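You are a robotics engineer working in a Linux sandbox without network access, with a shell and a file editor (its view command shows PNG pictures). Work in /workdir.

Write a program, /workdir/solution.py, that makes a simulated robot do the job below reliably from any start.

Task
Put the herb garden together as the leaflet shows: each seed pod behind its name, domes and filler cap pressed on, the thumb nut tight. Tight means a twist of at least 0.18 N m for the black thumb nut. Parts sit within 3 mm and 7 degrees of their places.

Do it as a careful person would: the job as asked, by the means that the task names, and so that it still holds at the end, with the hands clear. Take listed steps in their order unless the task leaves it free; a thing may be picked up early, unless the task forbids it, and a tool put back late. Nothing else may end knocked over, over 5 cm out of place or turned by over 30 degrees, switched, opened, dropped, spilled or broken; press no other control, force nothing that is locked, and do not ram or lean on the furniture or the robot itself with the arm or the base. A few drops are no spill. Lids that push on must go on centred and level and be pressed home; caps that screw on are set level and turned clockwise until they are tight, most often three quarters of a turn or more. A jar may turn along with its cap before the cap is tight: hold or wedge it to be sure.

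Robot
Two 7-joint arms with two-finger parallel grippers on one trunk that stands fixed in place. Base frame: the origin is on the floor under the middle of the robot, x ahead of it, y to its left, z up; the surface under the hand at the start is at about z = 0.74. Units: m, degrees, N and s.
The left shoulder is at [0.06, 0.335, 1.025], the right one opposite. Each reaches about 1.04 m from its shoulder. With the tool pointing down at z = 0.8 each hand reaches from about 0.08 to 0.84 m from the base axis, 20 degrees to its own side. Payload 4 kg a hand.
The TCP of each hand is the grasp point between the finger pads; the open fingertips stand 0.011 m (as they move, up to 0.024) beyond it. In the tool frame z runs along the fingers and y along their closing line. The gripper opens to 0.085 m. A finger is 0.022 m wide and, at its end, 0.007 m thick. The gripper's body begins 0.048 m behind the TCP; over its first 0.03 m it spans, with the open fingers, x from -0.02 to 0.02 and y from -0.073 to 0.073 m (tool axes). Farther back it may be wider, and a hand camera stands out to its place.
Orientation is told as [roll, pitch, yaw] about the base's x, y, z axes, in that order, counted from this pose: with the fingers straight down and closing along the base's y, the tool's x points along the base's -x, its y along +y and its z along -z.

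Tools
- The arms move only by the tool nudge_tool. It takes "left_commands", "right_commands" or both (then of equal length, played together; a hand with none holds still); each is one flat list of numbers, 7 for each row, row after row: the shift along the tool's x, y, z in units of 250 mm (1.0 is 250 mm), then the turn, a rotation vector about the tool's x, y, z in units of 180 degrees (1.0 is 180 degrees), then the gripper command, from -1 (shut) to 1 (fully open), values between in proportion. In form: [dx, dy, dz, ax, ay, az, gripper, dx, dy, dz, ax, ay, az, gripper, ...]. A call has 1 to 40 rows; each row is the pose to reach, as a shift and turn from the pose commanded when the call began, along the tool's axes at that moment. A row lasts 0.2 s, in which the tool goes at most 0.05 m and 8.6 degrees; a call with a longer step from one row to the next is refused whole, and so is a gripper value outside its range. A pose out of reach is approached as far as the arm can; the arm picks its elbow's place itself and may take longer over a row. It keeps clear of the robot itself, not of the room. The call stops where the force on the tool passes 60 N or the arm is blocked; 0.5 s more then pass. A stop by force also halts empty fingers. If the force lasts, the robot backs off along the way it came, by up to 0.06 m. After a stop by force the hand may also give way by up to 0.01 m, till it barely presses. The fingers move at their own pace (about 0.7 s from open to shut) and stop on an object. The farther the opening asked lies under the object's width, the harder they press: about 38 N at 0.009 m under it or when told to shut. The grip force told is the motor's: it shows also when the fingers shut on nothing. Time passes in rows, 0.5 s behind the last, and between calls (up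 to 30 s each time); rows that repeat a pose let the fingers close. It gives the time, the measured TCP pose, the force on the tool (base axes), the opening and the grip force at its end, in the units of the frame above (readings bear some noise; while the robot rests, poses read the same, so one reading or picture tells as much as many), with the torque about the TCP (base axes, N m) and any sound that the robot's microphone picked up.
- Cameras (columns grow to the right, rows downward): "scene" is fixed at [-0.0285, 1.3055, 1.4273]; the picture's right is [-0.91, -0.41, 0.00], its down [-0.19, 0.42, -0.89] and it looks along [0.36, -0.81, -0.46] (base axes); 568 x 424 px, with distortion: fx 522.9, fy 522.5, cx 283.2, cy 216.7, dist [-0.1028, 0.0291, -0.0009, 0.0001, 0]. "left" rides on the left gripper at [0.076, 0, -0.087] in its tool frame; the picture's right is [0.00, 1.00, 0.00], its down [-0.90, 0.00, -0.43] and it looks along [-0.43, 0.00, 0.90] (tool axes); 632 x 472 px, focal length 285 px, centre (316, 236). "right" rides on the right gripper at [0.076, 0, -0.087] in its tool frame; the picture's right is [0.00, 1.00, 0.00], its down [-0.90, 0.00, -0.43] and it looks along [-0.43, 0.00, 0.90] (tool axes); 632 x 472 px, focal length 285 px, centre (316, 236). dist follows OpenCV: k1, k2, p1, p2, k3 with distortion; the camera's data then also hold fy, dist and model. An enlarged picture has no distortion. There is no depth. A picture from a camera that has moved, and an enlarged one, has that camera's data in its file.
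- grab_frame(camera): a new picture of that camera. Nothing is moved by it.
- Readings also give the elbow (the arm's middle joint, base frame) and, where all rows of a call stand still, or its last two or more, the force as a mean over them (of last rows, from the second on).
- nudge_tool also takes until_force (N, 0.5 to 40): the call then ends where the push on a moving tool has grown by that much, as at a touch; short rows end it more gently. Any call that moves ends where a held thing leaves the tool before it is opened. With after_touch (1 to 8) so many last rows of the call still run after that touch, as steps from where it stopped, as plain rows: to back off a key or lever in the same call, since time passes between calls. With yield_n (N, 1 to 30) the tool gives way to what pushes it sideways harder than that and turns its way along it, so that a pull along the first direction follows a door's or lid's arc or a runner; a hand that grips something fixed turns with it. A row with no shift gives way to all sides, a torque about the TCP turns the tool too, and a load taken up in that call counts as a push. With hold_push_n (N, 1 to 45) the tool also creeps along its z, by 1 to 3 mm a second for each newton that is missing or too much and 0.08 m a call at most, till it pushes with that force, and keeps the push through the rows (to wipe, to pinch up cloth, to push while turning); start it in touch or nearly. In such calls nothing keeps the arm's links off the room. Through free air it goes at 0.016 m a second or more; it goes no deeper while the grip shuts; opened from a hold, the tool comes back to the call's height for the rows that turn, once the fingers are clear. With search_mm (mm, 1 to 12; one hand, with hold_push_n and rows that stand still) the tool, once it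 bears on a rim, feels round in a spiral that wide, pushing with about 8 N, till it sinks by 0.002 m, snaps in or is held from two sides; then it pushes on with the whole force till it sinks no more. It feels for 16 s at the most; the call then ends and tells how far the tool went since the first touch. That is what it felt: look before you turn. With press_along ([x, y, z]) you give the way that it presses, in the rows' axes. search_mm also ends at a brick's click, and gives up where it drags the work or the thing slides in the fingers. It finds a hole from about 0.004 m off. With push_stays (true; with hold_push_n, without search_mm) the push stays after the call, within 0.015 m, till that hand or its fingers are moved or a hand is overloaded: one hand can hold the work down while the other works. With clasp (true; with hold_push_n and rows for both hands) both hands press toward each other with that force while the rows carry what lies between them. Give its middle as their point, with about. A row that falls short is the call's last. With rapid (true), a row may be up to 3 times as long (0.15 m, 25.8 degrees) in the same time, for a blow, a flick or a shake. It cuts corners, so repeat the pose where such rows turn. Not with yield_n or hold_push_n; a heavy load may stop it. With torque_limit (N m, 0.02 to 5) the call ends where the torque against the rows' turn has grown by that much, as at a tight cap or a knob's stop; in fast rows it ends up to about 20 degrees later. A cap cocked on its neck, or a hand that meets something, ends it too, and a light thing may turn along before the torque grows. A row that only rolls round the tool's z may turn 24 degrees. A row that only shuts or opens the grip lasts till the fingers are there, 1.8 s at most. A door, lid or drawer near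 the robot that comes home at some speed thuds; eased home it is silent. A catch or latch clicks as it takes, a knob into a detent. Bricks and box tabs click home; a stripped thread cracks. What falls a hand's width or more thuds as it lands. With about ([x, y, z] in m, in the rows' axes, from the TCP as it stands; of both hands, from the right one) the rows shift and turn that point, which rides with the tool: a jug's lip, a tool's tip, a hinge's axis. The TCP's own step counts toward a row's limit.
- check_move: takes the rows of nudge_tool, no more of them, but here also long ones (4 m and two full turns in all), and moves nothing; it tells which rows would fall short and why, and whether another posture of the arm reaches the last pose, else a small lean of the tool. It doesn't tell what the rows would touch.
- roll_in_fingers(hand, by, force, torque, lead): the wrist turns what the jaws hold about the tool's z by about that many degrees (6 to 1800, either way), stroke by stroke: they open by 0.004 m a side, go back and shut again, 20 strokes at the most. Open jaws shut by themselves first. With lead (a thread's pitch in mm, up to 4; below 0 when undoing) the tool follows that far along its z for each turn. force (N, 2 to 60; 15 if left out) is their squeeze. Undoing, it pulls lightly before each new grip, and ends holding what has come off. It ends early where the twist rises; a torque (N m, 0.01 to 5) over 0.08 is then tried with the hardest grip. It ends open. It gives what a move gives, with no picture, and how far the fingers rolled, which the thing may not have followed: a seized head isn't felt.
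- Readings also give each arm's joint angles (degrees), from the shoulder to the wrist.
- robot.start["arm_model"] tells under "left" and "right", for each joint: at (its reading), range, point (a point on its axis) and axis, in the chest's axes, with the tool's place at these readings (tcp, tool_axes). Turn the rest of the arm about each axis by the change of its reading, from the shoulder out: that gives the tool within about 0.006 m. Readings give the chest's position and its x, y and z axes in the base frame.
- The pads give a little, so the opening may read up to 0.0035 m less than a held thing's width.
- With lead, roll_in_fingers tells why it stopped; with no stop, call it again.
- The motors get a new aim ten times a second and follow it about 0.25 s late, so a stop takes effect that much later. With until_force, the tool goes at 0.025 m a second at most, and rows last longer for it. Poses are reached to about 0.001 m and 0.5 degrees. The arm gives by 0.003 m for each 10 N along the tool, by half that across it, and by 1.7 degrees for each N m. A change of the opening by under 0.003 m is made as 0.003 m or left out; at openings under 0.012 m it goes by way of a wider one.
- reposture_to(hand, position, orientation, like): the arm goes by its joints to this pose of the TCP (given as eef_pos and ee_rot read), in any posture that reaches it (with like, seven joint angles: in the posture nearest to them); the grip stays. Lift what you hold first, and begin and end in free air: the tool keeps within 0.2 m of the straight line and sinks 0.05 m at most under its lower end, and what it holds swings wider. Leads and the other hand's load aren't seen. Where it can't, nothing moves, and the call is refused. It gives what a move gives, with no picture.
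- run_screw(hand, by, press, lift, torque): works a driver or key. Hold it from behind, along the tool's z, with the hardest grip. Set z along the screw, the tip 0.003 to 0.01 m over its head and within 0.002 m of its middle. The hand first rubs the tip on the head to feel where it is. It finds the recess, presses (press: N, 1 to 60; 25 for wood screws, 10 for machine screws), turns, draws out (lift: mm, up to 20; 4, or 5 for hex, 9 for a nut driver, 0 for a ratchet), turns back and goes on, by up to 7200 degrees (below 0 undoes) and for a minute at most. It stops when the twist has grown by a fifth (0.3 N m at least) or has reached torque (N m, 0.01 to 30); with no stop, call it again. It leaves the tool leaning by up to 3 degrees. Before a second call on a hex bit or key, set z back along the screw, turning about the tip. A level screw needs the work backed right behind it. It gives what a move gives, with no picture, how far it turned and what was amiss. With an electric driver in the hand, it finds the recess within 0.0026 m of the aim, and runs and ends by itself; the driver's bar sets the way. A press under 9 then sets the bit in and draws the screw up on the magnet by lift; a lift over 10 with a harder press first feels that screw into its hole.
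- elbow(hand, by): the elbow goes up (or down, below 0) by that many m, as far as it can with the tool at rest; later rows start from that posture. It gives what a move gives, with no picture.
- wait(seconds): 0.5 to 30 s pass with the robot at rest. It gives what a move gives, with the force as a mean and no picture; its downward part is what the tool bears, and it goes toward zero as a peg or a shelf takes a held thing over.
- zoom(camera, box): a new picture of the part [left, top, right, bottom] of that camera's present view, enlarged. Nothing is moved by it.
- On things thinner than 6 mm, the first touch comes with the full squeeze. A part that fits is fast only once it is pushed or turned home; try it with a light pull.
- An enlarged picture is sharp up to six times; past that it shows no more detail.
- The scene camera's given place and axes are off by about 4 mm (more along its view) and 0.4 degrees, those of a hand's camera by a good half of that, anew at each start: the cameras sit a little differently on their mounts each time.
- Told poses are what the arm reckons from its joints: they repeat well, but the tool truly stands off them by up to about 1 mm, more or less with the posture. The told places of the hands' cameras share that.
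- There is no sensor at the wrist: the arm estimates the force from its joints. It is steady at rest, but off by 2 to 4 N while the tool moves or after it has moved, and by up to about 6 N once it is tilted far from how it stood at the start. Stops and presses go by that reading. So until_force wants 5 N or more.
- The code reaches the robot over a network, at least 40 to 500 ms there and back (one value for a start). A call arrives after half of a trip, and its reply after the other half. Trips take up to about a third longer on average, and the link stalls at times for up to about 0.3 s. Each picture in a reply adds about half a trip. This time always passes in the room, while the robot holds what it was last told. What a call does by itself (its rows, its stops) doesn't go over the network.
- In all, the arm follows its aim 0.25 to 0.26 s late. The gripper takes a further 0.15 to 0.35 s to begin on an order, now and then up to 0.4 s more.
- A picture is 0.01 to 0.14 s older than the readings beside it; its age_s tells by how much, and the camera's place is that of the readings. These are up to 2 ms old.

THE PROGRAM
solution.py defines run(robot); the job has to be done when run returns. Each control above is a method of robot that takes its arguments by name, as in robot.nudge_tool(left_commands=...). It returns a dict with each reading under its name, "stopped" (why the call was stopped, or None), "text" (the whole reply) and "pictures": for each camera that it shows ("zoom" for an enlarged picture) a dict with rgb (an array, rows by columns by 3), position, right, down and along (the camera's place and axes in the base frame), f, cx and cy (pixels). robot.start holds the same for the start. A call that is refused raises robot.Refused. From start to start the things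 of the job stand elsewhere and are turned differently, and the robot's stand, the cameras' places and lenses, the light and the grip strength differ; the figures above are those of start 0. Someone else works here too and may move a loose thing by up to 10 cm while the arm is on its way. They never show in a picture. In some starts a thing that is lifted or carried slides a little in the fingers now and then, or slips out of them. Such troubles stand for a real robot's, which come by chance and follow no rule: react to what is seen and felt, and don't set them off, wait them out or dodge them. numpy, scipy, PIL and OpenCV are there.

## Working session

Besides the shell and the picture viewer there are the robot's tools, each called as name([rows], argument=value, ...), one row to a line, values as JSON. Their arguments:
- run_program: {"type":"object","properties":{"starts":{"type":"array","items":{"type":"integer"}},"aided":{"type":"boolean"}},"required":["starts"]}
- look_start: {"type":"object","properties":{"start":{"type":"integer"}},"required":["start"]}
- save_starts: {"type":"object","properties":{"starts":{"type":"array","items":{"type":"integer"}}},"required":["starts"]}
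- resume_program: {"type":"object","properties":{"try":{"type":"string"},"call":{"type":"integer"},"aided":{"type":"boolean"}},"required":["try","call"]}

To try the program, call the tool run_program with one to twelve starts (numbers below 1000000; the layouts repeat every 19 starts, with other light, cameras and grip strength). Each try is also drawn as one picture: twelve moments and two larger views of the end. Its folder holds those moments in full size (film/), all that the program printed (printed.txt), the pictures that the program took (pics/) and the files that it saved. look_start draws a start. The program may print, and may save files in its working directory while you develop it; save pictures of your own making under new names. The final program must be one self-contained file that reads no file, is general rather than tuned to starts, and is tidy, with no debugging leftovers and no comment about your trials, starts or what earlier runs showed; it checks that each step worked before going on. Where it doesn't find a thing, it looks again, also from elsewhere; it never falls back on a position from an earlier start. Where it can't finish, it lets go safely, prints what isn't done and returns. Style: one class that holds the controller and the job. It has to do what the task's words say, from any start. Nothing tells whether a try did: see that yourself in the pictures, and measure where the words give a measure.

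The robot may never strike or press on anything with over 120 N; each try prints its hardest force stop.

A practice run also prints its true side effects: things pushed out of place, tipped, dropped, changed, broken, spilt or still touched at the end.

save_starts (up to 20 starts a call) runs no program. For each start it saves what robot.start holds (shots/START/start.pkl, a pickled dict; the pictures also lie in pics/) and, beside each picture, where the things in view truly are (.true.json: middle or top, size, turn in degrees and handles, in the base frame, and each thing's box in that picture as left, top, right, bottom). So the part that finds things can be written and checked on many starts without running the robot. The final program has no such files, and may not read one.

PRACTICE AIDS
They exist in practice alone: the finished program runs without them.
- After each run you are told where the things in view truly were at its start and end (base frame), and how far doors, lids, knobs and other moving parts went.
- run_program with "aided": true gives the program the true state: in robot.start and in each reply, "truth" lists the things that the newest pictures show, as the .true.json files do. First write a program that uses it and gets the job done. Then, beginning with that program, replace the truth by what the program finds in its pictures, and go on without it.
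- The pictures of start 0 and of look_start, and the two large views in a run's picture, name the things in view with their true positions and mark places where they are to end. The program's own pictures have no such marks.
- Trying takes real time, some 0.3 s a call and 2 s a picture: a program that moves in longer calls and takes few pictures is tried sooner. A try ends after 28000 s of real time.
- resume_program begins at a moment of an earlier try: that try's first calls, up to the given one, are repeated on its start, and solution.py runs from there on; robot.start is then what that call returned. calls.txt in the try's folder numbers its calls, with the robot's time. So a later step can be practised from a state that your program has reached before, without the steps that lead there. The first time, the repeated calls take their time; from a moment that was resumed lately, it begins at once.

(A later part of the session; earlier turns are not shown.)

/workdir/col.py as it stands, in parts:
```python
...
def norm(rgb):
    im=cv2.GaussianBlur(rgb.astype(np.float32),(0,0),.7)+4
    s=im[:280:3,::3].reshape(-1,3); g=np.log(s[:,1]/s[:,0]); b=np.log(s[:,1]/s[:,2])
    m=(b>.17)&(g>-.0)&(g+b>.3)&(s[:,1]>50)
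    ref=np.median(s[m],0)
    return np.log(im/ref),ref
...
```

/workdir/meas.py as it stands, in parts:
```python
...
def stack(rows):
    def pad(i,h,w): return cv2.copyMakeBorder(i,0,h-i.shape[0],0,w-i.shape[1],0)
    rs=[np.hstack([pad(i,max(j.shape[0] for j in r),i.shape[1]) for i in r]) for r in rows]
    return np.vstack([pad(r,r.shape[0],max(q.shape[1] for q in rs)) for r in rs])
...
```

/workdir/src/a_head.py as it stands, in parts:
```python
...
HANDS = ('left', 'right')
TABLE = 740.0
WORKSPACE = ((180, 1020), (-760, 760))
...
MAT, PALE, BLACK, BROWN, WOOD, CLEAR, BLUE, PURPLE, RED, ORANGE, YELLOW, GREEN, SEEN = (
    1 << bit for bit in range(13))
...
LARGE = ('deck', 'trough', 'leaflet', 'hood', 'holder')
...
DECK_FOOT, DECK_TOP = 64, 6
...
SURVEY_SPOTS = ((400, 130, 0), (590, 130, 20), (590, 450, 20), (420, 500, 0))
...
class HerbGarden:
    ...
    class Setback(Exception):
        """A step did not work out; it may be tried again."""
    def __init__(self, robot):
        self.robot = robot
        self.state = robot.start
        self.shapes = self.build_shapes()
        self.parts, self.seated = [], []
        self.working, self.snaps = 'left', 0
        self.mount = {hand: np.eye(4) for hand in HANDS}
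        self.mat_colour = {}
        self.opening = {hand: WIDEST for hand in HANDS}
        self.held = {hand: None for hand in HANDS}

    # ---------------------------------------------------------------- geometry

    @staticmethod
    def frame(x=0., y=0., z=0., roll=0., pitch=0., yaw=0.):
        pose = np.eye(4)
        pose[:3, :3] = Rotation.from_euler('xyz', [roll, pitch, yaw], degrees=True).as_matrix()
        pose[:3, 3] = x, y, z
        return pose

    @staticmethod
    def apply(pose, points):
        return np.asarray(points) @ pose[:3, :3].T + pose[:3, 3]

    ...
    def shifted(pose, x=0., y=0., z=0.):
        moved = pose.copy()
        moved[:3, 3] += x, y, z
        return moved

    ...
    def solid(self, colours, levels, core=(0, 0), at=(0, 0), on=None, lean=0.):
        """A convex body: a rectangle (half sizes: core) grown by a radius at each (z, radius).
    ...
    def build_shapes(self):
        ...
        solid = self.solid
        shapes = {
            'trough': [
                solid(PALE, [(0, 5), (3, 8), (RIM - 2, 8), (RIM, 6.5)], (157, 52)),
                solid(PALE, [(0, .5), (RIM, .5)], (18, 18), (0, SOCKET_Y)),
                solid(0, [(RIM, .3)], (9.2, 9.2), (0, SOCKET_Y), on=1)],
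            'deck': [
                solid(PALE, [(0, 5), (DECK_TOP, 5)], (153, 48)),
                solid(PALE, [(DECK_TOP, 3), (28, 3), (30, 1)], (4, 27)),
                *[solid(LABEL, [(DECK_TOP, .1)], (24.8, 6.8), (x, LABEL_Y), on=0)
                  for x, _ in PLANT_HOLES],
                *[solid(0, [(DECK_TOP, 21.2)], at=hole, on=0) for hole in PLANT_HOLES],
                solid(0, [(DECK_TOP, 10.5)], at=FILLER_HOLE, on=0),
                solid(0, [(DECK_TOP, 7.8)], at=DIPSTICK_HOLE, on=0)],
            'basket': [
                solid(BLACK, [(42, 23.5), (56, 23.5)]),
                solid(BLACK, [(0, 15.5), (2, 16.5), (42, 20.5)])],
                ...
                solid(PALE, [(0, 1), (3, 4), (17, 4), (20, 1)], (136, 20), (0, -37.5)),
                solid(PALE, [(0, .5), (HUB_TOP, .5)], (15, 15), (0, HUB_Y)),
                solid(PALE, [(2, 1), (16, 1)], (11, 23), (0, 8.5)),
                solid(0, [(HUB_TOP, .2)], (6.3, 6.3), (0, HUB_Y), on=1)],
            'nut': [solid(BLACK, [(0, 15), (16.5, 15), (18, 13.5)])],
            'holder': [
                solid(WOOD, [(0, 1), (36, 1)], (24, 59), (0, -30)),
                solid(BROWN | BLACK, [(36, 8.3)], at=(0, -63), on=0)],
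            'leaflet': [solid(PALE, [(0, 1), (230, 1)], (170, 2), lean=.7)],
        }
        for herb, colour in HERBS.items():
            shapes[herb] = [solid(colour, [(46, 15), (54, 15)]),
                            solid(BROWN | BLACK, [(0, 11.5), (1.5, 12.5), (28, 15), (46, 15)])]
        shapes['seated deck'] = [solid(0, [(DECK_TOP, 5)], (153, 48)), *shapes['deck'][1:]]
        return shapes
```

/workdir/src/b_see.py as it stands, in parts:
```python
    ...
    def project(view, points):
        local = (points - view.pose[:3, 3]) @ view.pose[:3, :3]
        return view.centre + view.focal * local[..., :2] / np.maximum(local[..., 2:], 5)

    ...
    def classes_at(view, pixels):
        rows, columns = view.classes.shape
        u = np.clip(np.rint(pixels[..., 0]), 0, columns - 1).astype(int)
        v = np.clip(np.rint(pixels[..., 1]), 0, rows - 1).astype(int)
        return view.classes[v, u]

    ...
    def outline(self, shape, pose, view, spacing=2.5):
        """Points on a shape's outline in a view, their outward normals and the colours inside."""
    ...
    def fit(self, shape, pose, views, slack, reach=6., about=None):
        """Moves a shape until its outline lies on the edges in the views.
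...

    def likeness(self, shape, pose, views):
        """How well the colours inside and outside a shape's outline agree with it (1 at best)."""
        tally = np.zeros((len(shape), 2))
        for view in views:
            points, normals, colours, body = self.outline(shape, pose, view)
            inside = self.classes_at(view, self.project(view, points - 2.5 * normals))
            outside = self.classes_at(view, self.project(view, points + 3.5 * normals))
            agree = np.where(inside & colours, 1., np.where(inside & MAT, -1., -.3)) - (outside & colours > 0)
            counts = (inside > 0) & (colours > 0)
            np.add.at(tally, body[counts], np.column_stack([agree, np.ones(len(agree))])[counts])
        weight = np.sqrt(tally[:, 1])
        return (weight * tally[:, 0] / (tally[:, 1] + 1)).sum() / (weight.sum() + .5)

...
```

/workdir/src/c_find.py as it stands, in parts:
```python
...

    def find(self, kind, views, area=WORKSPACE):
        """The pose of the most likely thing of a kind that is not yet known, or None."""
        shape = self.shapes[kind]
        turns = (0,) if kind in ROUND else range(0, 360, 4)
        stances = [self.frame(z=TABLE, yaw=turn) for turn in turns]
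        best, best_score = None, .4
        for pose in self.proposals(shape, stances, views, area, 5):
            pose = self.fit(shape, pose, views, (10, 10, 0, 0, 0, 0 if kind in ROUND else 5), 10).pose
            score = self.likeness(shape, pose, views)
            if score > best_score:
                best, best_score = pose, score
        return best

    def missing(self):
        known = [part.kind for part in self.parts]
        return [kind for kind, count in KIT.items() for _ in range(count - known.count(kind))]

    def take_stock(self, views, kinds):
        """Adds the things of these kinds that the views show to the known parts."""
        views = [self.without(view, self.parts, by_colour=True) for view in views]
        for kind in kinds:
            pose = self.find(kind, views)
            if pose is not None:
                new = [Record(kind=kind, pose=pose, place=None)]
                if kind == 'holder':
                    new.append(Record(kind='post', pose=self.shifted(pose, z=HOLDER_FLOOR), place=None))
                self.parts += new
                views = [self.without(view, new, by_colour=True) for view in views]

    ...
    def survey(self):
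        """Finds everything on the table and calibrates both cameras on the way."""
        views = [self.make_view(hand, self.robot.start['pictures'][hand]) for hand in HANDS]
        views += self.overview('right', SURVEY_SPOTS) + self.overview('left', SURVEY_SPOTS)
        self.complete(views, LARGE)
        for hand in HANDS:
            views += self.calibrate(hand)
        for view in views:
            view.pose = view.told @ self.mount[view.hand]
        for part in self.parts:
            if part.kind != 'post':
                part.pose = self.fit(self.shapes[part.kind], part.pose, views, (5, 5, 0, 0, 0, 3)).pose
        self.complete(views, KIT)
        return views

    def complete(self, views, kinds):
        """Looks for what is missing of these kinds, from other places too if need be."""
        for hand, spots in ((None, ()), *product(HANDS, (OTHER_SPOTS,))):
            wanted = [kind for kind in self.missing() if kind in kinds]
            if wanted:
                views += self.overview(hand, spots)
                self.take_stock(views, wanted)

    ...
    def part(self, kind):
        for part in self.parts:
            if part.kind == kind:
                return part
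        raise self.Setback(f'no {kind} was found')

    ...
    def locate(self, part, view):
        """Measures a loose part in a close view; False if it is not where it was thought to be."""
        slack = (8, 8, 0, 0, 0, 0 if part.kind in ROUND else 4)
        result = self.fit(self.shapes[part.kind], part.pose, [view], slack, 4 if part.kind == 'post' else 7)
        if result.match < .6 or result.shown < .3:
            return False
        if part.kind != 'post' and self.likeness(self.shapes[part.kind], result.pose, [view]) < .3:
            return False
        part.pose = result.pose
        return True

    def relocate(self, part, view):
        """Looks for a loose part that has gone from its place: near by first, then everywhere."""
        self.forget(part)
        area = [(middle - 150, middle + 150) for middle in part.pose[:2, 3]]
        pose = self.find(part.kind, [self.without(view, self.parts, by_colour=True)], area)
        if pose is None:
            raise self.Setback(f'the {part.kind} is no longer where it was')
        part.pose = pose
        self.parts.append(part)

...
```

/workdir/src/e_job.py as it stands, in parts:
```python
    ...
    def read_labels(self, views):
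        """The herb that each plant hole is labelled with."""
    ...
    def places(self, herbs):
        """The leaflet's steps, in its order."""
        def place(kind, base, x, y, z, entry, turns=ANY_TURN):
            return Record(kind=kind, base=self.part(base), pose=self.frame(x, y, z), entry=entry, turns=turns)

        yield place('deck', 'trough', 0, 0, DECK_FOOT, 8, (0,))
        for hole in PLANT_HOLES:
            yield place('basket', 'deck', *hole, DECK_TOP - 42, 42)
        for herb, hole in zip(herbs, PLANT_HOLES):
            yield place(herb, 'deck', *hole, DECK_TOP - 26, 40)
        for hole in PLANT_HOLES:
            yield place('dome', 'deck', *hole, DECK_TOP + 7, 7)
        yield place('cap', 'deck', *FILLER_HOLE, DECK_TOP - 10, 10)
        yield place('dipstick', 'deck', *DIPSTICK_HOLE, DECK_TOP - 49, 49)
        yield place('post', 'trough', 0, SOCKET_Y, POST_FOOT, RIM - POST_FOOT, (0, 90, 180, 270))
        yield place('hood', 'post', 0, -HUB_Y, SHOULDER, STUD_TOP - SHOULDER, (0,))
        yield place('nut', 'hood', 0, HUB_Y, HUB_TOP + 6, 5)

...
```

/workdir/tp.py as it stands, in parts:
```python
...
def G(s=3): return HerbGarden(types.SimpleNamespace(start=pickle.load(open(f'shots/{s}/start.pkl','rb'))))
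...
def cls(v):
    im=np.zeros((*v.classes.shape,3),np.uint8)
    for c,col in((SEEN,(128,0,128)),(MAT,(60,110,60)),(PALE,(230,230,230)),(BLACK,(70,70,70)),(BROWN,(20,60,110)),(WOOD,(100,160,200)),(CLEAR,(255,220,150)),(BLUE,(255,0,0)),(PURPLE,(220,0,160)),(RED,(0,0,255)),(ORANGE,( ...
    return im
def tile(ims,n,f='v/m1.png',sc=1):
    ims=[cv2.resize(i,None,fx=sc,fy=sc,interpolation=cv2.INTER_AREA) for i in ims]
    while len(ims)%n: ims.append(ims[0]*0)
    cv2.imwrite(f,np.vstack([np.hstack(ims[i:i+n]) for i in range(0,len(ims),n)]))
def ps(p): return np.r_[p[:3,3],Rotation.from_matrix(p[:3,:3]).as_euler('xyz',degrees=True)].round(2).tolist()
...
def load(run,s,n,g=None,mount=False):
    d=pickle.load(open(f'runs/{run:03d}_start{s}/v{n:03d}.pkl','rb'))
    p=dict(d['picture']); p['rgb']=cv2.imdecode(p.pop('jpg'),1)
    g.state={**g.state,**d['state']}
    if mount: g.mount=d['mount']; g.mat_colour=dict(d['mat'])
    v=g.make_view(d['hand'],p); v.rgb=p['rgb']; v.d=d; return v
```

View /workdir/v/m1.png

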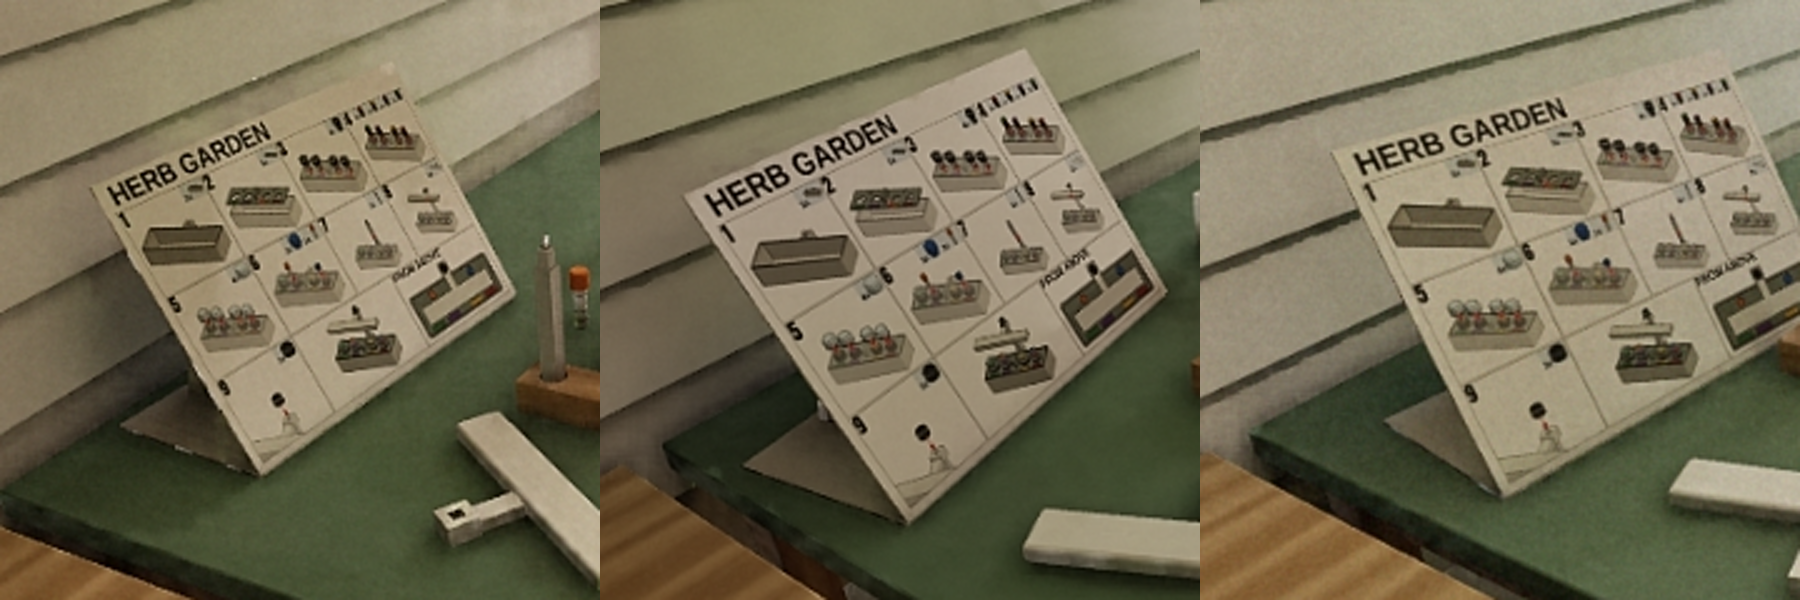

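```bash
cd /workdir && cat > t5.py <<'EOF'
from tp import *
import json
for s,px in ((0,[(262,474),(513,295),(91,187),(391,62)]),(2,[(309,524),(567,290),(84,195),(425,49)])):
    c=json.load(open(f'shots/{s}/pics/000_scene.json')); g=G(s)
    px=np.array(px)/2.5+(0,90)
    u=cv2.undistortPoints(px[:,None],np.array([[c['f'],0,c['cx']],[0,c['fy'],c['cy']],[0,0,1]]),np.array(c['dist']))[:,0]
    R=np.c_[c['right'],c['down'],c['along']]; o=np.array(c['position'])*1000
    def f(x):
        P=g.apply(g.frame(x[0],x[1],740,yaw=x[2]),[(-x[3],0,2),(x[3],0,2),(-x[3],x[4],x[5]),(x[3],x[4],x[5])]); L=(P-o)@R
        return ((L[:,:2]/L[:,2:]-u)*520).ravel()
    r=least_squares(f,[750,300,-90,170,100,230]); print(r.x.round(1),r.fun.round(1))
EOF
python t5.py
```

```text
[750.8 349.7 -92.4 211.3 149.4 264.9] [-0.3  0.3  0.4 -0.3  0.4 -0.2 -0.4  0.2]
[808.5 273.6 -80.4 211.5 150.7 260.7] [ 0.1 -0.4 -0.1  0.4 -0.2  0.4  0.2 -0.5]
```

```bash
cd /workdir && python - <<'EOF'
import re
def sub(f,a,b):
    s=open(f).read(); assert s.count(a)==1,(f,a,s.count(a)); open(f,'w').write(s.replace(a,b))
A='src/a_head.py'
sub(A,"[solid(PALE, [(0, 1), (230, 1)], (170, 2), lean=.7)]","[solid(PALE, [(0, 1), (260, 1)], (210, 1), lean=.577)]")
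E='src/e_job.py'
sub(E,"DECK_TOP - 42, 42)","DECK_TOP - 40, 40)")
sub(E,"DECK_TOP - 26, 40)","DECK_TOP - 24, 40)")
sub(E,"DECK_TOP + 7, 7)","DECK_TOP + 9, 7)")
sub(E,"DECK_TOP - 10, 10)","DECK_TOP - 8, 8)")
B='src/b_see.py'
s=open(B).read()
i=s.index('    def likeness(')
s=s[:i]+'''    def likeness(self, shape, pose, views, margin=2.5):
        """How well the colours inside and outside a shape's outline agree with it (1 at best)."""
        tally = np.zeros((len(shape), 2))
        for view in views:
            points, normals, colours, body = self.outline(shape, pose, view)
            inside = self.classes_at(view, self.project(view, points - margin * normals))
            outside = self.classes_at(view, self.project(view, points + 1.4 * margin * normals))
            agree = np.where(inside & colours, 1., np.where(inside & MAT, -1., -.3)) - (outside & colours > 0)
            counts = (inside > 0) & (colours > 0)
            np.add.at(tally, body[counts], np.column_stack([agree, np.ones(len(agree))])[counts])
        weight = np.sqrt(tally[:, 1])
        return (weight * tally[:, 0] / (tally[:, 1] + 1)).sum() / (weight.sum() + .5)

    def find_mat(self, views):
        """The outline of the mat that covers the table."""
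        cell = 10
        xs, ys = (np.arange(low, high, cell) for low, high in WORKSPACE)
        grid = np.stack([*np.meshgrid(xs, ys), np.full((len(ys), len(xs)), TABLE)], axis=-1)
        seen = np.array([self.classes_at(view, self.project(view, grid)) for view in views])
        green = np.uint8(np.count_nonzero(seen & MAT, axis=0) > np.count_nonzero(seen, axis=0) / 2)
        count, labels = cv2.connectedComponents(cv2.morphologyEx(green, cv2.MORPH_OPEN, np.ones((3, 3))))
        if count < 2:
            raise self.Setback('the mat was not found')
        largest = labels == 1 + np.bincount(labels.ravel())[1:].argmax()
        return cv2.convexHull(np.float32(grid[largest][:, :2]))[:, 0]

    def proposals(self, shape, stances, views, area, cell):
        """Likely poses of a shape within a polygon: its top view is slid over the views' evidence."""
        border = max(abs(body.corners[:, :2]).max() for body in shape) + 20
        corner = area.min(axis=0) - border
        xs, ys = (np.arange(low, high, cell) for low, high in zip(corner, area.max(axis=0) + border))
        grid = np.stack([*np.meshgrid(xs, ys, indexing='ij'), np.zeros((len(xs), len(ys)))], axis=-1)
        allowed = np.zeros(grid.shape[:2], np.uint8)
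        cv2.fillConvexPoly(allowed, np.int32((area - corner)[:, ::-1] / cell), 1)
        above = Record(pose=self.frame(0, 0, 5000, 180), focal=5000., centre=np.zeros(2))
        classes, evidence = {}, {}

        def plan(level, colours):
            if level not in classes:
                classes[level] = np.array([self.classes_at(view, self.project(view, grid + (0, 0, level)))
                                           for view in views])
            if (level, colours) not in evidence:
                seen = classes[level]
                votes = np.where(seen & colours, 1., np.where(seen & MAT, -1., -.4 * (seen > 0)))
                evidence[level, colours] = np.float32(votes.sum(axis=0) / ((seen > 0).sum(axis=0) + .3))
            return evidence[level, colours]

        scores = []
        for stance in stances:
            points, normals, colours, _ = self.outline(shape, stance, above, cell)
            levels = TABLE + np.rint((points[:, 2] - TABLE) / (2 * cell)) * 2 * cell
            half = int(abs(points[:, :2]).max() / cell) + 3
            score = np.zeros(grid.shape[:2], np.float32)
            for level, colour in set(zip(levels[colours > 0], colours[colours > 0])):
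                chosen = (levels == level) & (colours == colour)
                kernel = np.zeros((2 * half + 1,) * 2, np.float32)
                for offset, vote in ((-.75 * cell, .6), (1.5 * cell, -.4)):
                    cells = np.rint((points + offset * normals)[chosen, :2] / cell).astype(int) + half
                    np.add.at(kernel, tuple(cells.T), vote / (colours > 0).sum())
                score += cv2.filter2D(plan(level, colour), -1, kernel, borderType=cv2.BORDER_CONSTANT)
            scores.append(score * allowed)
        scores, poses = np.array(scores), []
        while len(poses) < 5 and scores.max() > .15:
            best, i, j = np.unravel_index(scores.argmax(), scores.shape)
            poses.append(self.shifted(stances[best], xs[i], ys[j]))
            alike = [np.trace(stance[:3, :3].T @ stances[best][:3, :3]) > 2.5 for stance in stances]
            scores[alike, max(i - 5, 0):i + 6, max(j - 5, 0):j + 6] = 0
        return poses

'''
open(B,'w').write(s)
C='src/c_find.py'
s=open(C).read()
i=s.index('    def find(');j=s.index('    def missing(')
s=s[:i]+'''    def find(self, kind, views, area):
        """The pose of the most likely thing of a kind within a polygon, or None."""
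        shape, large = self.shapes[kind], kind in LARGE
        stances = [self.frame(z=TABLE, yaw=turn) for turn in (range(0, 360, 5) if large else (0,))]
        best, best_score = None, .4
        self.scores = []
        for pose in self.proposals(shape, stances, views, area, 7 if large else 4):
            pose = self.fit(shape, pose, views, (10, 10, 0, 0, 0, 5 * large), 14 if large else 7).pose
            score = self.likeness(shape, pose, views, 4 if large else 2.5)
            self.scores.append((round(score,2), ps(pose)))
            if score > best_score:
                best, best_score = pose, score
        return best

'''+s[j:]
s=s.replace("pose = self.find(kind, views)\n","pose = self.find(kind, views, self.mat)\n")
s=s.replace("        self.complete(views, LARGE)\n","        self.mat = self.find_mat(views)\n        self.complete(views, LARGE)\n")
s=s.replace("area = [(middle - 150, middle + 150) for middle in part.pose[:2, 3]]","area = part.pose[:2, 3] + 130 * np.array([(-1, -1), (1, -1), (1, 1), (-1, 1)])")
open(C,'w').write(s)
sub(A,"self.mat_colour = {}","self.mat, self.mat_colour = None, {}")
EOF
cat > t7.py <<'EOF'
from tp import *
import sys
def test(s):
    g=G(s); V=[load(12,s,n,g) for n in range(17)]
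    T={}
    for v in V:
        for t in v.d['state']['truth']: T[t['name'],tuple(t['centre'])]=t
    it=iter(V[2:13]+V[14:]); g.travel=lambda *a:None; g.look=lambda h:next(it)
    g.robot.start={**g.robot.start,'pictures':{h:dict(V[i].d['picture'],rgb=V[i].rgb) for i,h in enumerate(HANDS)}}
    g.state=V[0].d['state']
    f=g.find; out=[]
    def find(kind,views,area):
        t=time.time(); p=f(kind,views,area); e=''
        c=[t for t in T.values() if kind in t['name']]
        if p is not None and c:
            q=g.apply(p,(0,18.5*(kind=='trough'),0))[:2]
            e=min(np.linalg.norm(np.array(t['centre'][:2])*1000-q) for t in c).round(1)
        sc=sorted(g.scores,reverse=True); 
        other=[a for a,b in sc if p is None or np.linalg.norm(np.array(b[:2])-p[:2,3])>10 or abs(b[5]-ps(p)[5])>20]
        out.append(f'{kind[:4]} {sc[0][0] if sc else None}/{other[0] if other else ""} e{e}'+(f' {time.time()-t:.0f}s' if time.time()-t>2 else ''))
        return p
    g.find=find
    g.overview=lambda h,spots:[next(it) for _ in spots] if spots is SURVEY_SPOTS else []
    t=time.time(); views=g.survey()
    print(s,f'{time.time()-t:.0f}s',' | '.join(out),g.missing(),g.read_labels(views),flush=True)
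    pickle.dump((g.mount,g.parts,g.mat),open(f'v/survey{s}.pkl','wb'))
for s in sys.argv[1:]: test(int(s))
EOF
export OMP_NUM_THREADS=1; (python t7.py 0 2 4 6 7 > v/a.txt 2>&1 & python t7.py 9 10 13 14 16 > v/b.txt 2>&1; wait); cat v/a.txt v/b.txt
```

```text
Traceback (most recent call last):
  File "/workdir/t7.py", line 27, in <module>
    for s in sys.argv[1:]: test(int(s))
                           ~~~~^^^^^^^^
  File "/workdir/t7.py", line 24, in test
    t=time.time(); views=g.survey()
                         ~~~~~~~~^^
  File "<string>", line 484, in survey
  File "<string>", line 503, in calibrate
  File "<string>", line 529, in part
tp.HerbGarden.Setback: no deck was found
Traceback (most recent call last):
  File "/workdir/t7.py", line 27, in <module>
    for s in sys.argv[1:]: test(int(s))
                           ~~~~^^^^^^^^
  File "/workdir/t7.py", line 24, in test
    t=time.time(); views=g.survey()
                         ~~~~~~~~^^
  File "<string>", line 484, in survey
  File "<string>", line 503, in calibrate
  File "<string>", line 529, in part
tp.HerbGarden.Setback: no deck was found
```

```bash
cd /workdir && cat > t8.py <<'EOF'
from tp import *
import sys
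s=int(sys.argv[1])
g=G(s); V=[load(12,s,n,g) for n in range(10)]
g.mat=g.find_mat(V); print(g.mat.astype(int).tolist())
for k in LARGE:
    t=time.time(); p=g.find(k,V,g.mat); print(k,g.scores,round(time.time()-t,1))
tile([cls(v) for v in V],4,sc=.7)
EOF
python t8.py 0
```

```text
[[960, -30], [900, 660], [870, 690], [250, 690], [240, 670], [240, 530], [250, -500], [960, -500]]
deck [(np.float64(0.21), [337.42, 107.14, 740.0, 0.0, -0.0, -93.42]), (np.float64(-0.08), [337.65, 108.04, 740.0, -0.0, 0.0, 86.66]), (np.float64(-0.07), [341.37, 174.11, 740.0, 0.0, -0.0, -93.54]), (np.float64(-0.1), [333.34, 41.69, 740.0, 0.0, -0.0, -93.38]), (np.float64(0.03), [249.88, 112.56, 740.0, -0.0, 0.0, 86.45])] 1.7
trough [(np.float64(0.41), [490.27, 120.24, 740.0, -0.0, 0.0, -89.89]), (np.float64(0.03), [490.39, 113.5, 740.0, 0.0, 0.0, 89.79]), (np.float64(-0.13), [490.8, 154.33, 740.0, 0.0, 0.0, 89.83]), (np.float64(-0.31), [490.48, 72.05, 740.0, 0.0, -0.0, 89.9]), (np.float64(-0.21), [490.43, 82.05, 740.0, -0.0, 0.0, -90.09])] 0.9
leaflet [(np.float64(0.74), [746.03, 366.96, 740.0, 0.0, -0.0, -92.93]), (np.float64(0.05), [834.01, 357.78, 740.0, 0.0, 0.0, 90.34]), (np.float64(0.08), [476.21, -507.14, 740.0, 0.0, -0.0, 179.85]), (np.float64(-0.14), [833.91, 323.33, 740.0, -0.0, 0.0, 90.14]), (np.float64(0.17), [426.38, -507.43, 740.0, 0.0, -0.0, 179.98])] 5.4
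hood [(np.float64(0.76), [515.31, 526.9, 740.0, 0.0, -0.0, -31.75]), (np.float64(-0.11), [475.8, 463.18, 740.0, -0.0, 0.0, 148.24]), (np.float64(0.04), [327.51, 96.42, 740.0, -0.0, -0.0, 86.83]), (np.float64(0.26), [801.34, 287.82, 740.0, -0.0, -0.0, -92.68]), (np.float64(-0.03), [403.82, 119.97, 740.0, -0.0, 0.0, -93.08])] 1.1
holder [(np.float64(0.59), [569.62, 348.52, 740.0, -0.0, -0.0, -90.09]), (np.float64(0.23), [509.71, 348.51, 740.0, -0.0, 0.0, 90.08]), (np.float64(0.19), [508.76, 284.55, 740.0, -0.0, 0.0, -177.7]), (np.float64(-0.48), [651.48, 687.17, 740.0, -0.0, 0.0, -90.07]), (np.float64(-0.26), [573.78, 283.37, 740.0, -0.0, -0.0, -179.75])] 0.7
```

View /workdir/v/m1.png

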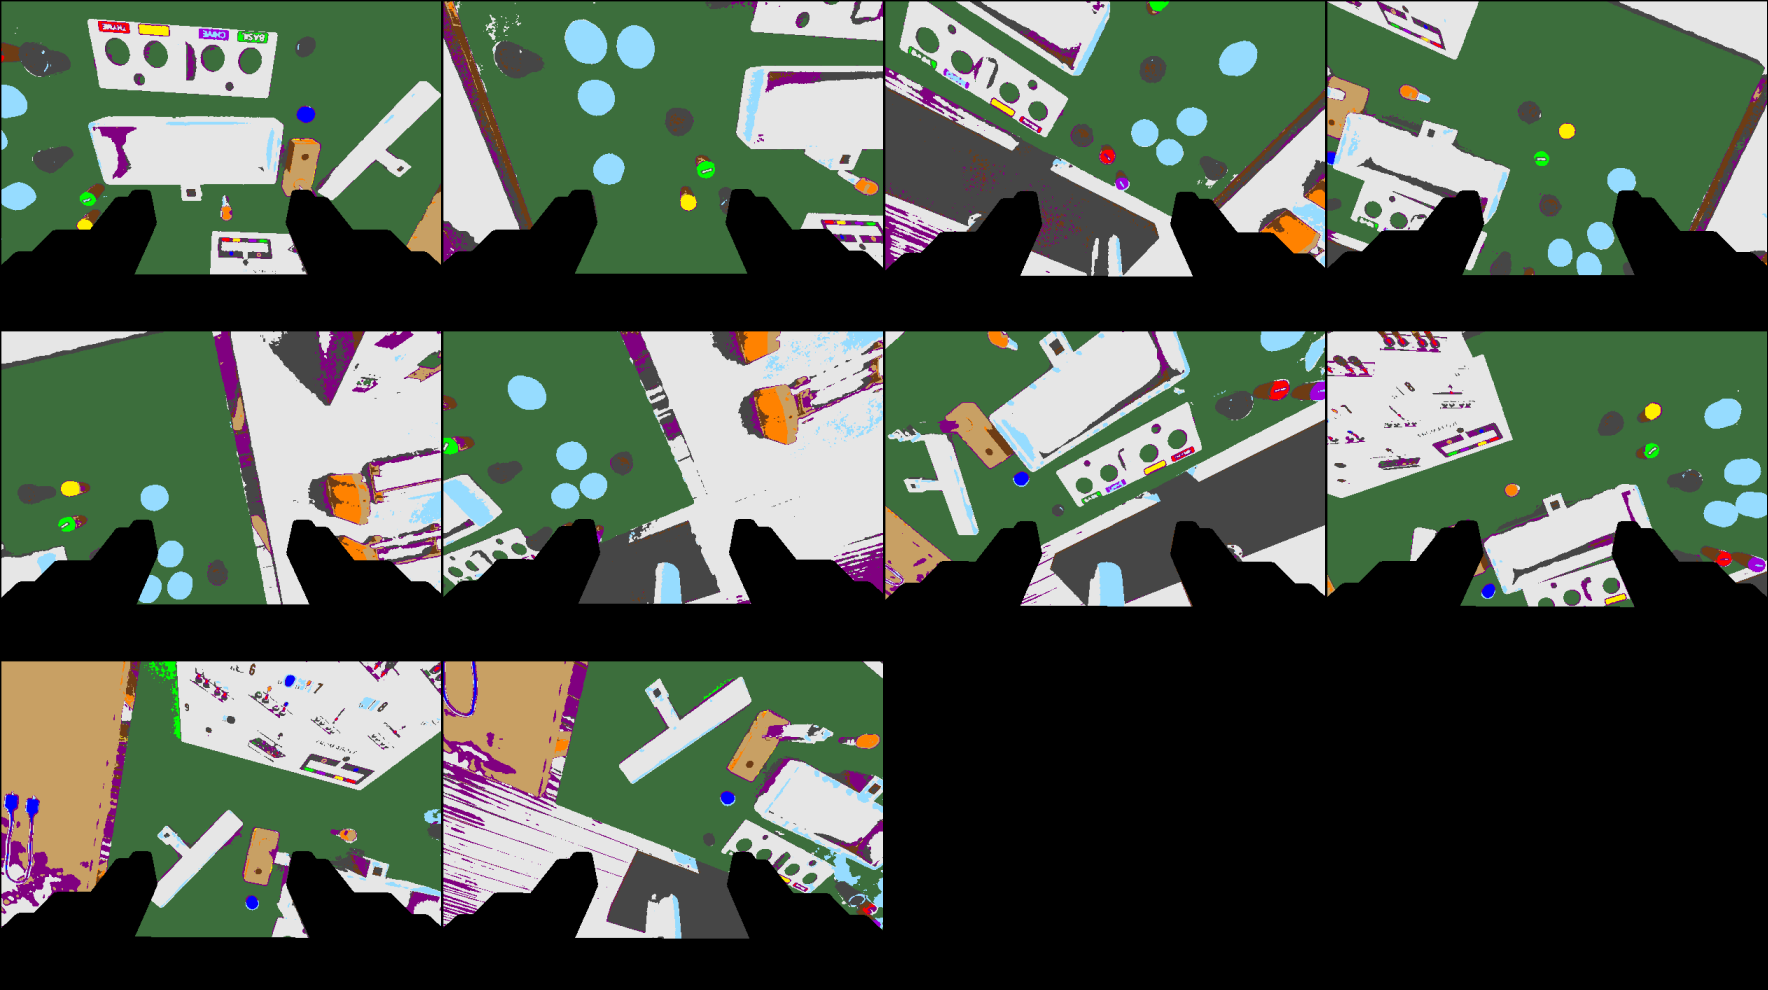

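```bash
cd /workdir && cat > ed.py <<'EOF'
def sub(f,a,b,n=1):
    f='src/'+{'a':'a_head','b':'b_see','c':'c_find','d':'d_move','e':'e_job','z':'z_dev'}[f]+'.py'
    s=open(f).read(); assert s.count(a)==n,(f,a,s.count(a)); open(f,'w').write(s.replace(a,b))
def meth(f,name,text):
    import re
    f='src/'+{'a':'a_head','b':'b_see','c':'c_find','d':'d_move','e':'e_job','z':'z_dev'}[f]+'.py'
    s=open(f).read(); i=s.index(f'    def {name}(')
    m=re.compile(r'\n(?=    def |    @|    # ---|\ndef |\Z)').search(s,i)
    j=m.end()
    if s[:i].endswith('    @staticmethod\n'): i-=len('    @staticmethod\n')
    open(f,'w').write(s[:i]+(text.strip('\n')+'\n\n' if text.strip() else '')+s[j:])
EOF
python - <<'EOF'
from ed import *
sub('a',"solid(PALE, [(DECK_TOP, 3), (28, 3), (30, 1)], (4, 27)),","solid(0, [(DECK_TOP, 3), (28, 3), (30, 1)], (4, 27)),")
meth('b','likeness','''
    def likeness(self, shape, pose, view):
        """How well the colours inside and outside a shape's outline agree with it (1 at best)."""
        points, normals, colours, body = self.outline(shape, pose, view)
        inside = self.classes_at(view, self.project(view, points - 2.5 * normals))
        outside = self.classes_at(view, self.project(view, points + 3.5 * normals))
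        agree = np.where(inside & colours, 1., np.where(inside & MAT, -1., -.3)) - (outside & colours > 0)
        counts = (inside > 0) & (colours > 0)
        sums, totals = (np.bincount(body, values * counts, len(shape)) for values in (agree, 1))
        return (np.sqrt(totals) * sums / (totals + 1)).sum() / (np.sqrt(totals).sum() + .5)
''')
meth('c','find','''
    def find(self, kind, views, area):
        """The pose of the most likely thing of a kind within a polygon, or None."""
        shape, large = self.shapes[kind], kind in LARGE
        stances = [self.frame(z=TABLE, yaw=turn) for turn in (range(0, 360, 5) if large else (0,))]
        slack, reach = ((10, 10, 0, 0, 0, 5), 14) if large else ((4, 4, 0, 0, 0, 0), 6)
        best, best_score = None, .35
        self.scores = []
        for pose in self.proposals(shape, stances, views, area, 7 if large else 4):
            fits = [(self.fit(shape, pose, [view], slack, reach), view) for view in views]
            weights = [result.shown ** 2 for result, _ in fits]
            scores = [result.shown and self.likeness(shape, result.pose, view) for result, view in fits]
            score = np.dot(weights, scores) / (sum(weights) + .05)
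            self.scores.append((round(float(score),2), ps(pose)))
            if score > best_score:
                best, best_score = pose, score
        return None if best is None else self.fit(shape, best, views, slack, reach).pose
''')
sub('c',"result.pose, [view]) < .3","result.pose, view) < .3")
EOF
sed -i 's/np.array(b\[:2\])-p\[:2,3\])>10/np.array(b[:2])-p[:2,3])>15/' t7.py
export OMP_NUM_THREADS=1; (python t7.py 0 2 4 6 7 > v/a.txt 2>&1 & python t7.py 9 10 13 14 16 > v/b.txt 2>&1; wait); cat v/a.txt v/b.txt
```

```text
0 18s deck 0.41/0.05 e3.2 2s | trou 0.61/0.14 e4.3 | leaf 0.75/0.24 e 6s | hood 0.88/-0.06 e3.4 | hold 0.78/0.51 e | basi 0.67/0.0 e1.4 | chiv 0.8/0.0 e1.5 | dill 0.69/0.0 e1.0 | thym 0.72/0.0 e1.4 | bask 0.76/0.7 e1.5 | bask 0.7/0.69 e1.1 | bask 0.69/0.65 e1.8 | bask 0.65/-0.21 e0.7 | dome 0.93/0.92 e1.3 | dome 0.92/0.92 e137.9 | dome 0.92/0.9 e1.0 | dome 0.92/-0.4 e1.5 | cap 0.87/0.0 e | dips 0.59/0.0 e0.7 | nut 0.83/0.39 e [] ['basil', 'chive', 'dill', 'thyme']
2 17s deck 0.42/0.04 e1.6 2s | trou 0.78/0.07 e2.7 | leaf 0.73/0.42 e 5s | hood 0.92/0.01 e1.4 | hold 0.77/0.36 e | basi 0.58/0.0 e0.5 | chiv 0.7/0.0 e1.1 | dill 0.67/0.0 e1.3 | thym 0.82/0.0 e0.1 | bask 0.81/0.76 e1.2 | bask 0.76/0.65 e0.9 | bask 0.65/0.49 e1.2 | bask 0.5/-0.32 e1.4 | dome 0.91/0.9 e0.5 | dome 0.9/0.9 e0.8 | dome 0.9/0.88 e0.4 | dome 0.88/-0.43 e106.6 | cap 0.88/0.0 e | dips 0.66/0.0 e1.5 | nut 0.83/-0.2 e [] ['basil', 'chive', 'dill', 'thyme']
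4 16s deck 0.35/-0.01 e2.6 2s | trou 0.77/0.04 e3.5 | leaf 0.68/0.17 e 5s | hood 0.92/-0.03 e5.7 | hold 0.81/0.36 e | basi 0.67/0.0 e1.5 | chiv 0.78/0.0 e1.1 | dill 0.76/0.0 e1.7 | thym 0.81/0.0 e1.1 | bask 0.76/0.65 e1.0 | bask 0.65/0.58 e1.5 | bask 0.58/0.47 e1.3 | bask 0.47/-0.0 e2.0 | dome 0.93/0.92 e1.2 | dome 0.92/0.9 e107.2 | dome 0.9/0.89 e1.5 | dome 0.89/-0.44 e1.1 | cap 0.9/0.0 e | dips 0.77/0.0 e1.2 | nut 0.88/0.07 e [] ['basil', 'chive', 'dill', 'thyme']
6 17s deck 0.44/0.04 e0.8 2s | trou 0.86/0.22 e0.8 | leaf 0.73/0.38 e 6s | hood 0.93/0.02 e1.2 | hold 0.81/0.37 e | basi 0.76/0.0 e0.7 | chiv 0.75/0.0 e0.8 | dill 0.8/0.0 e1.4 | thym 0.84/0.0 e0.6 | bask 0.86/0.86 e0.8 | bask 0.86/0.86 e1.1 | bask 0.86/0.71 e1.4 | bask 0.71/-0.18 e1.2 | dome 0.92/0.87 e1.0 | dome 0.87/0.87 e129.4 | dome 0.87/0.83 e1.1 | dome 0.83/-0.48 e0.6 | cap 0.89/0.0 e | dips 0.71/0.0 e0.8 | nut 0.87/0.11 e [] ['basil', 'chive', 'dill', 'thyme']
Traceback (most recent call last):
  File "/workdir/t7.py", line 27, in <module>
    for s in sys.argv[1:]: test(int(s))
                           ~~~~^^^^^^^^
  File "/workdir/t7.py", line 24, in test
    t=time.time(); views=g.survey()
                         ~~~~~~~~^^
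  File "<string>", line 484, in survey
  File "<string>", line 503, in calibrate
  File "<string>", line 529, in part
tp.HerbGarden.Setback: no deck was found
9 18s deck 0.46/0.04 e2.9 2s | trou 0.48/-0.01 e2.4 | leaf 0.75/-0.0 e 6s | hood 0.72/-0.14 e1.4 | hold 0.75/0.41 e | basi 0.54/0.0 e1.3 | chiv 0.59/0.0 e1.1 | dill 0.71/0.0 e0.6 | thym 0.81/0.0 e1.3 | bask 0.54/0.5 e0.6 | bask 0.5/0.49 e0.3 | bask 0.49/0.48 e0.8 | bask 0.48/-0.18 e0.8 | dome 0.93/0.9 e0.2 | dome 0.9/0.9 e210.5 | dome 0.9/0.9 e0.2 | dome 0.9/0.0 e0.6 | cap 0.87/-0.22 e | dips 0.79/0.0 e0.5 | nut 0.75/0.16 e [] ['basil', 'chive', 'dill', 'thyme']
10 18s deck 0.43/0.06 e0.7 2s | trou 0.77/0.34 e0.6 | leaf 0.69/0.25 e 6s | hood 0.9/-0.04 e2.2 | hold 0.83/0.83 e | basi 0.7/0.0 e1.0 | chiv 0.76/0.0 e0.2 | dill 0.81/0.0 e0.7 | thym 0.85/0.0 e0.4 | bask 0.87/0.83 e0.2 | bask 0.83/0.83 e0.6 | bask 0.83/0.7 e0.6 | bask 0.7/0.06 e1.3 | dome 0.93/0.92 e0.3 | dome 0.92/0.92 e0.5 | dome 0.92/0.91 e93.1 | dome 0.91/0.0 e0.1 | cap 0.79/0.0 e | dips 0.74/0.0 e1.7 | nut 0.85/0.35 e [] ['basil', 'chive', 'dill', 'thyme']
13 16s deck 0.47/0.08 e2.7 2s | trou 0.71/0.03 e3.7 | leaf 0.79/0.38 e 5s | hood 0.93/0.13 e0.5 | hold 0.75/-0.16 e | basi 0.69/0.12 e0.5 | chiv 0.76/0.12 e0.7 | dill 0.8/0.12 e0.4 | thym 0.86/0.12 e0.4 | bask 0.91/0.85 e0.8 | bask 0.85/0.75 e1.1 | bask 0.75/0.54 e0.3 | bask 0.54/-0.05 e0.8 | dome 0.92/0.92 e0.2 | dome 0.92/0.92 e0.9 | dome 0.92/0.87 e0.6 | dome 0.87/0.0 e145.1 | cap 0.89/0.0 e | dips 0.7/0.0 e1.5 | nut 0.8/0.2 e [] ['basil', 'chive', 'dill', 'thyme']
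Traceback (most recent call last):
  File "/workdir/t7.py", line 27, in <module>
    for s in sys.argv[1:]: test(int(s))
                           ~~~~^^^^^^^^
  File "/workdir/t7.py", line 24, in test
    t=time.time(); views=g.survey()
                         ~~~~~~~~^^
  File "<string>", line 484, in survey
  File "<string>", line 503, in calibrate
  File "<string>", line 529, in part
tp.HerbGarden.Setback: no deck was found
```

```bash
cd /workdir && cat > t8.py <<'EOF'
from tp import *
import sys
for s in (7,14,0):
  g=G(s); V=[load(12,s,n,g) for n in range(13)]
  deck=[p for k,p,_ in V[10].d['parts'] if k=='deck'][0]; shape=g.shapes['deck']
  for i,view in enumerate(V):
    r=g.fit(shape,deck,[view],(10,10,0,0,0,5),14)
    if r.shown<.3: continue
    points, normals, colours, body = g.outline(shape, r.pose, view)
    inside = g.classes_at(view, g.project(view, points - 2.5 * normals))
    outside = g.classes_at(view, g.project(view, points + 3.5 * normals))
    c=(inside>0)&(colours>0)
    print(s,i,round(r.shown,2),round(r.match,2),[(round(np.mean((inside&colours>0)[c&(body==b)]),1).item(),round(np.mean((inside&MAT>0)[c&(body==b)]),1).item(),round(np.mean((outside&colours>0)[c&(body==b)]),1).item()) for b in np.unique(body[c])])
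EOF
python t8.py
```

```text
7 0 1.0 0.79 [(0.7, 0.2, 0.0), (0.2, 0.6, 0.0), (0.8, 0.0, 0.0), (0.9, 0.0, 0.0), (0.4, 0.0, 0.0)]
7 1 0.4 0.96 [(0.6, 0.2, 0.0), (0.8, 0.0, 0.0), (0.8, 0.0, 0.0)]
7 2 0.83 0.95 [(0.7, 0.1, 0.0), (0.4, 0.6, 0.0), (0.7, 0.0, 0.0), (0.9, 0.0, 0.0), (0.4, 0.0, 0.0)]
7 3 0.89 0.98 [(0.8, 0.1, 0.0), (0.2, 0.6, 0.0), (0.5, 0.0, 0.0), (0.8, 0.0, 0.0), (0.3, 0.0, 0.0)]
7 5 0.82 0.95 [(0.6, 0.2, 0.0), (0.1, 0.8, 0.0), (0.3, 0.0, 0.0), (0.9, 0.0, 0.0), (0.3, 0.0, 0.0)]
7 6 0.93 0.81 [(0.8, 0.1, 0.0), (0.1, 0.6, 0.0), (0.6, 0.0, 0.0), (0.8, 0.0, 0.0), (0.3, 0.0, 0.0)]
7 7 0.83 0.9 [(0.9, 0.1, 0.0), (0.1, 0.6, 0.0), (0.4, 0.0, 0.0), (0.1, 0.0, 0.0)]
7 9 0.96 0.93 [(0.8, 0.2, 0.0), (0.1, 0.6, 0.0), (0.3, 0.0, 0.0), (0.2, 0.0, 0.0), (0.0, 0.0, 0.0)]
7 10 1.0 0.74 [(0.7, 0.2, 0.0), (0.1, 0.6, 0.0), (0.7, 0.0, 0.0), (0.7, 0.0, 0.0), (0.3, 0.0, 0.0)]
7 11 1.0 0.49 [(0.1, 0.7, 0.0), (0.2, 0.4, 0.1), (0.6, 0.0, 0.0), (0.9, 0.0, 0.0), (0.6, 0.0, 0.0)]
7 12 1.0 0.48 [(0.1, 0.7, 0.0), (0.3, 0.3, 0.1), (0.7, 0.0, 0.0), (0.9, 0.0, 0.0), (0.7, 0.0, 0.0)]
14 2 1.0 0.94 [(0.8, 0.1, 0.0), (0.2, 0.6, 0.0), (0.4, 0.0, 0.0), (0.8, 0.0, 0.0), (0.3, 0.0, 0.0)]
14 6 1.0 0.95 [(0.8, 0.0, 0.0), (0.1, 0.6, 0.0), (0.4, 0.0, 0.0), (0.9, 0.0, 0.0), (0.3, 0.0, 0.0)]
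14 10 1.0 0.94 [(0.8, 0.1, 0.0), (0.3, 0.5, 0.0), (0.7, 0.0, 0.0), (0.9, 0.0, 0.0), (0.5, 0.0, 0.0)]
14 11 0.99 0.61 [(0.8, 0.0, 0.0), (0.4, 0.2, 0.0), (0.7, 0.0, 0.0), (1.0, 0.0, 0.0), (0.6, 0.0, 0.0)]
14 12 0.98 0.64 [(0.8, 0.0, 0.0), (0.4, 0.1, 0.0), (0.7, 0.0, 0.0), (1.0, 0.0, 0.0), (0.6, 0.0, 0.0)]
0 0 1.0 0.99 [(0.8, 0.0, 0.0), (0.5, 0.3, 0.0), (0.8, 0.0, 0.0), (1.0, 0.0, 0.0), (0.9, 0.0, 0.0)]
0 2 0.98 0.91 [(0.8, 0.1, 0.0), (0.3, 0.4, 0.0), (0.5, 0.0, 0.0), (0.9, 0.0, 0.0), (0.3, 0.0, 0.0)]
0 3 0.46 0.93 [(0.9, 0.1, 0.3), (0.1, 0.5, 0.0), (0.6, 0.0, 0.0)]
0 5 0.66 0.92 [(0.8, 0.1, 0.0), (0.0, 0.6, 0.0), (0.0, 0.0, 0.0), (0.1, 0.0, 0.0)]
0 6 1.0 0.98 [(0.8, 0.1, 0.0), (0.3, 0.5, 0.0), (0.8, 0.0, 0.0), (1.0, 0.0, 0.0), (0.6, 0.0, 0.0)]
0 7 0.46 0.98 [(0.7, 0.0, 0.4), (1.0, 0.0, 0.0)]
0 9 0.75 0.98 [(0.8, 0.1, 0.1), (0.1, 0.8, 0.0), (0.8, 0.0, 0.0), (0.2, 0.0, 0.0)]
0 10 1.0 0.97 [(0.8, 0.1, 0.0), (0.4, 0.3, 0.0), (0.8, 0.0, 0.0), (1.0, 0.0, 0.0), (0.7, 0.0, 0.0)]
0 11 1.0 1.0 [(0.8, 0.0, 0.0), (0.6, 0.2, 0.0), (0.8, 0.0, 0.0), (1.0, 0.0, 0.0), (0.8, 0.0, 0.0)]
0 12 1.0 1.0 [(0.8, 0.0, 0.0), (0.6, 0.1, 0.0), (0.8, 0.0, 0.0), (1.0, 0.0, 0.0), (1.0, 0.0, 0.0)]
```

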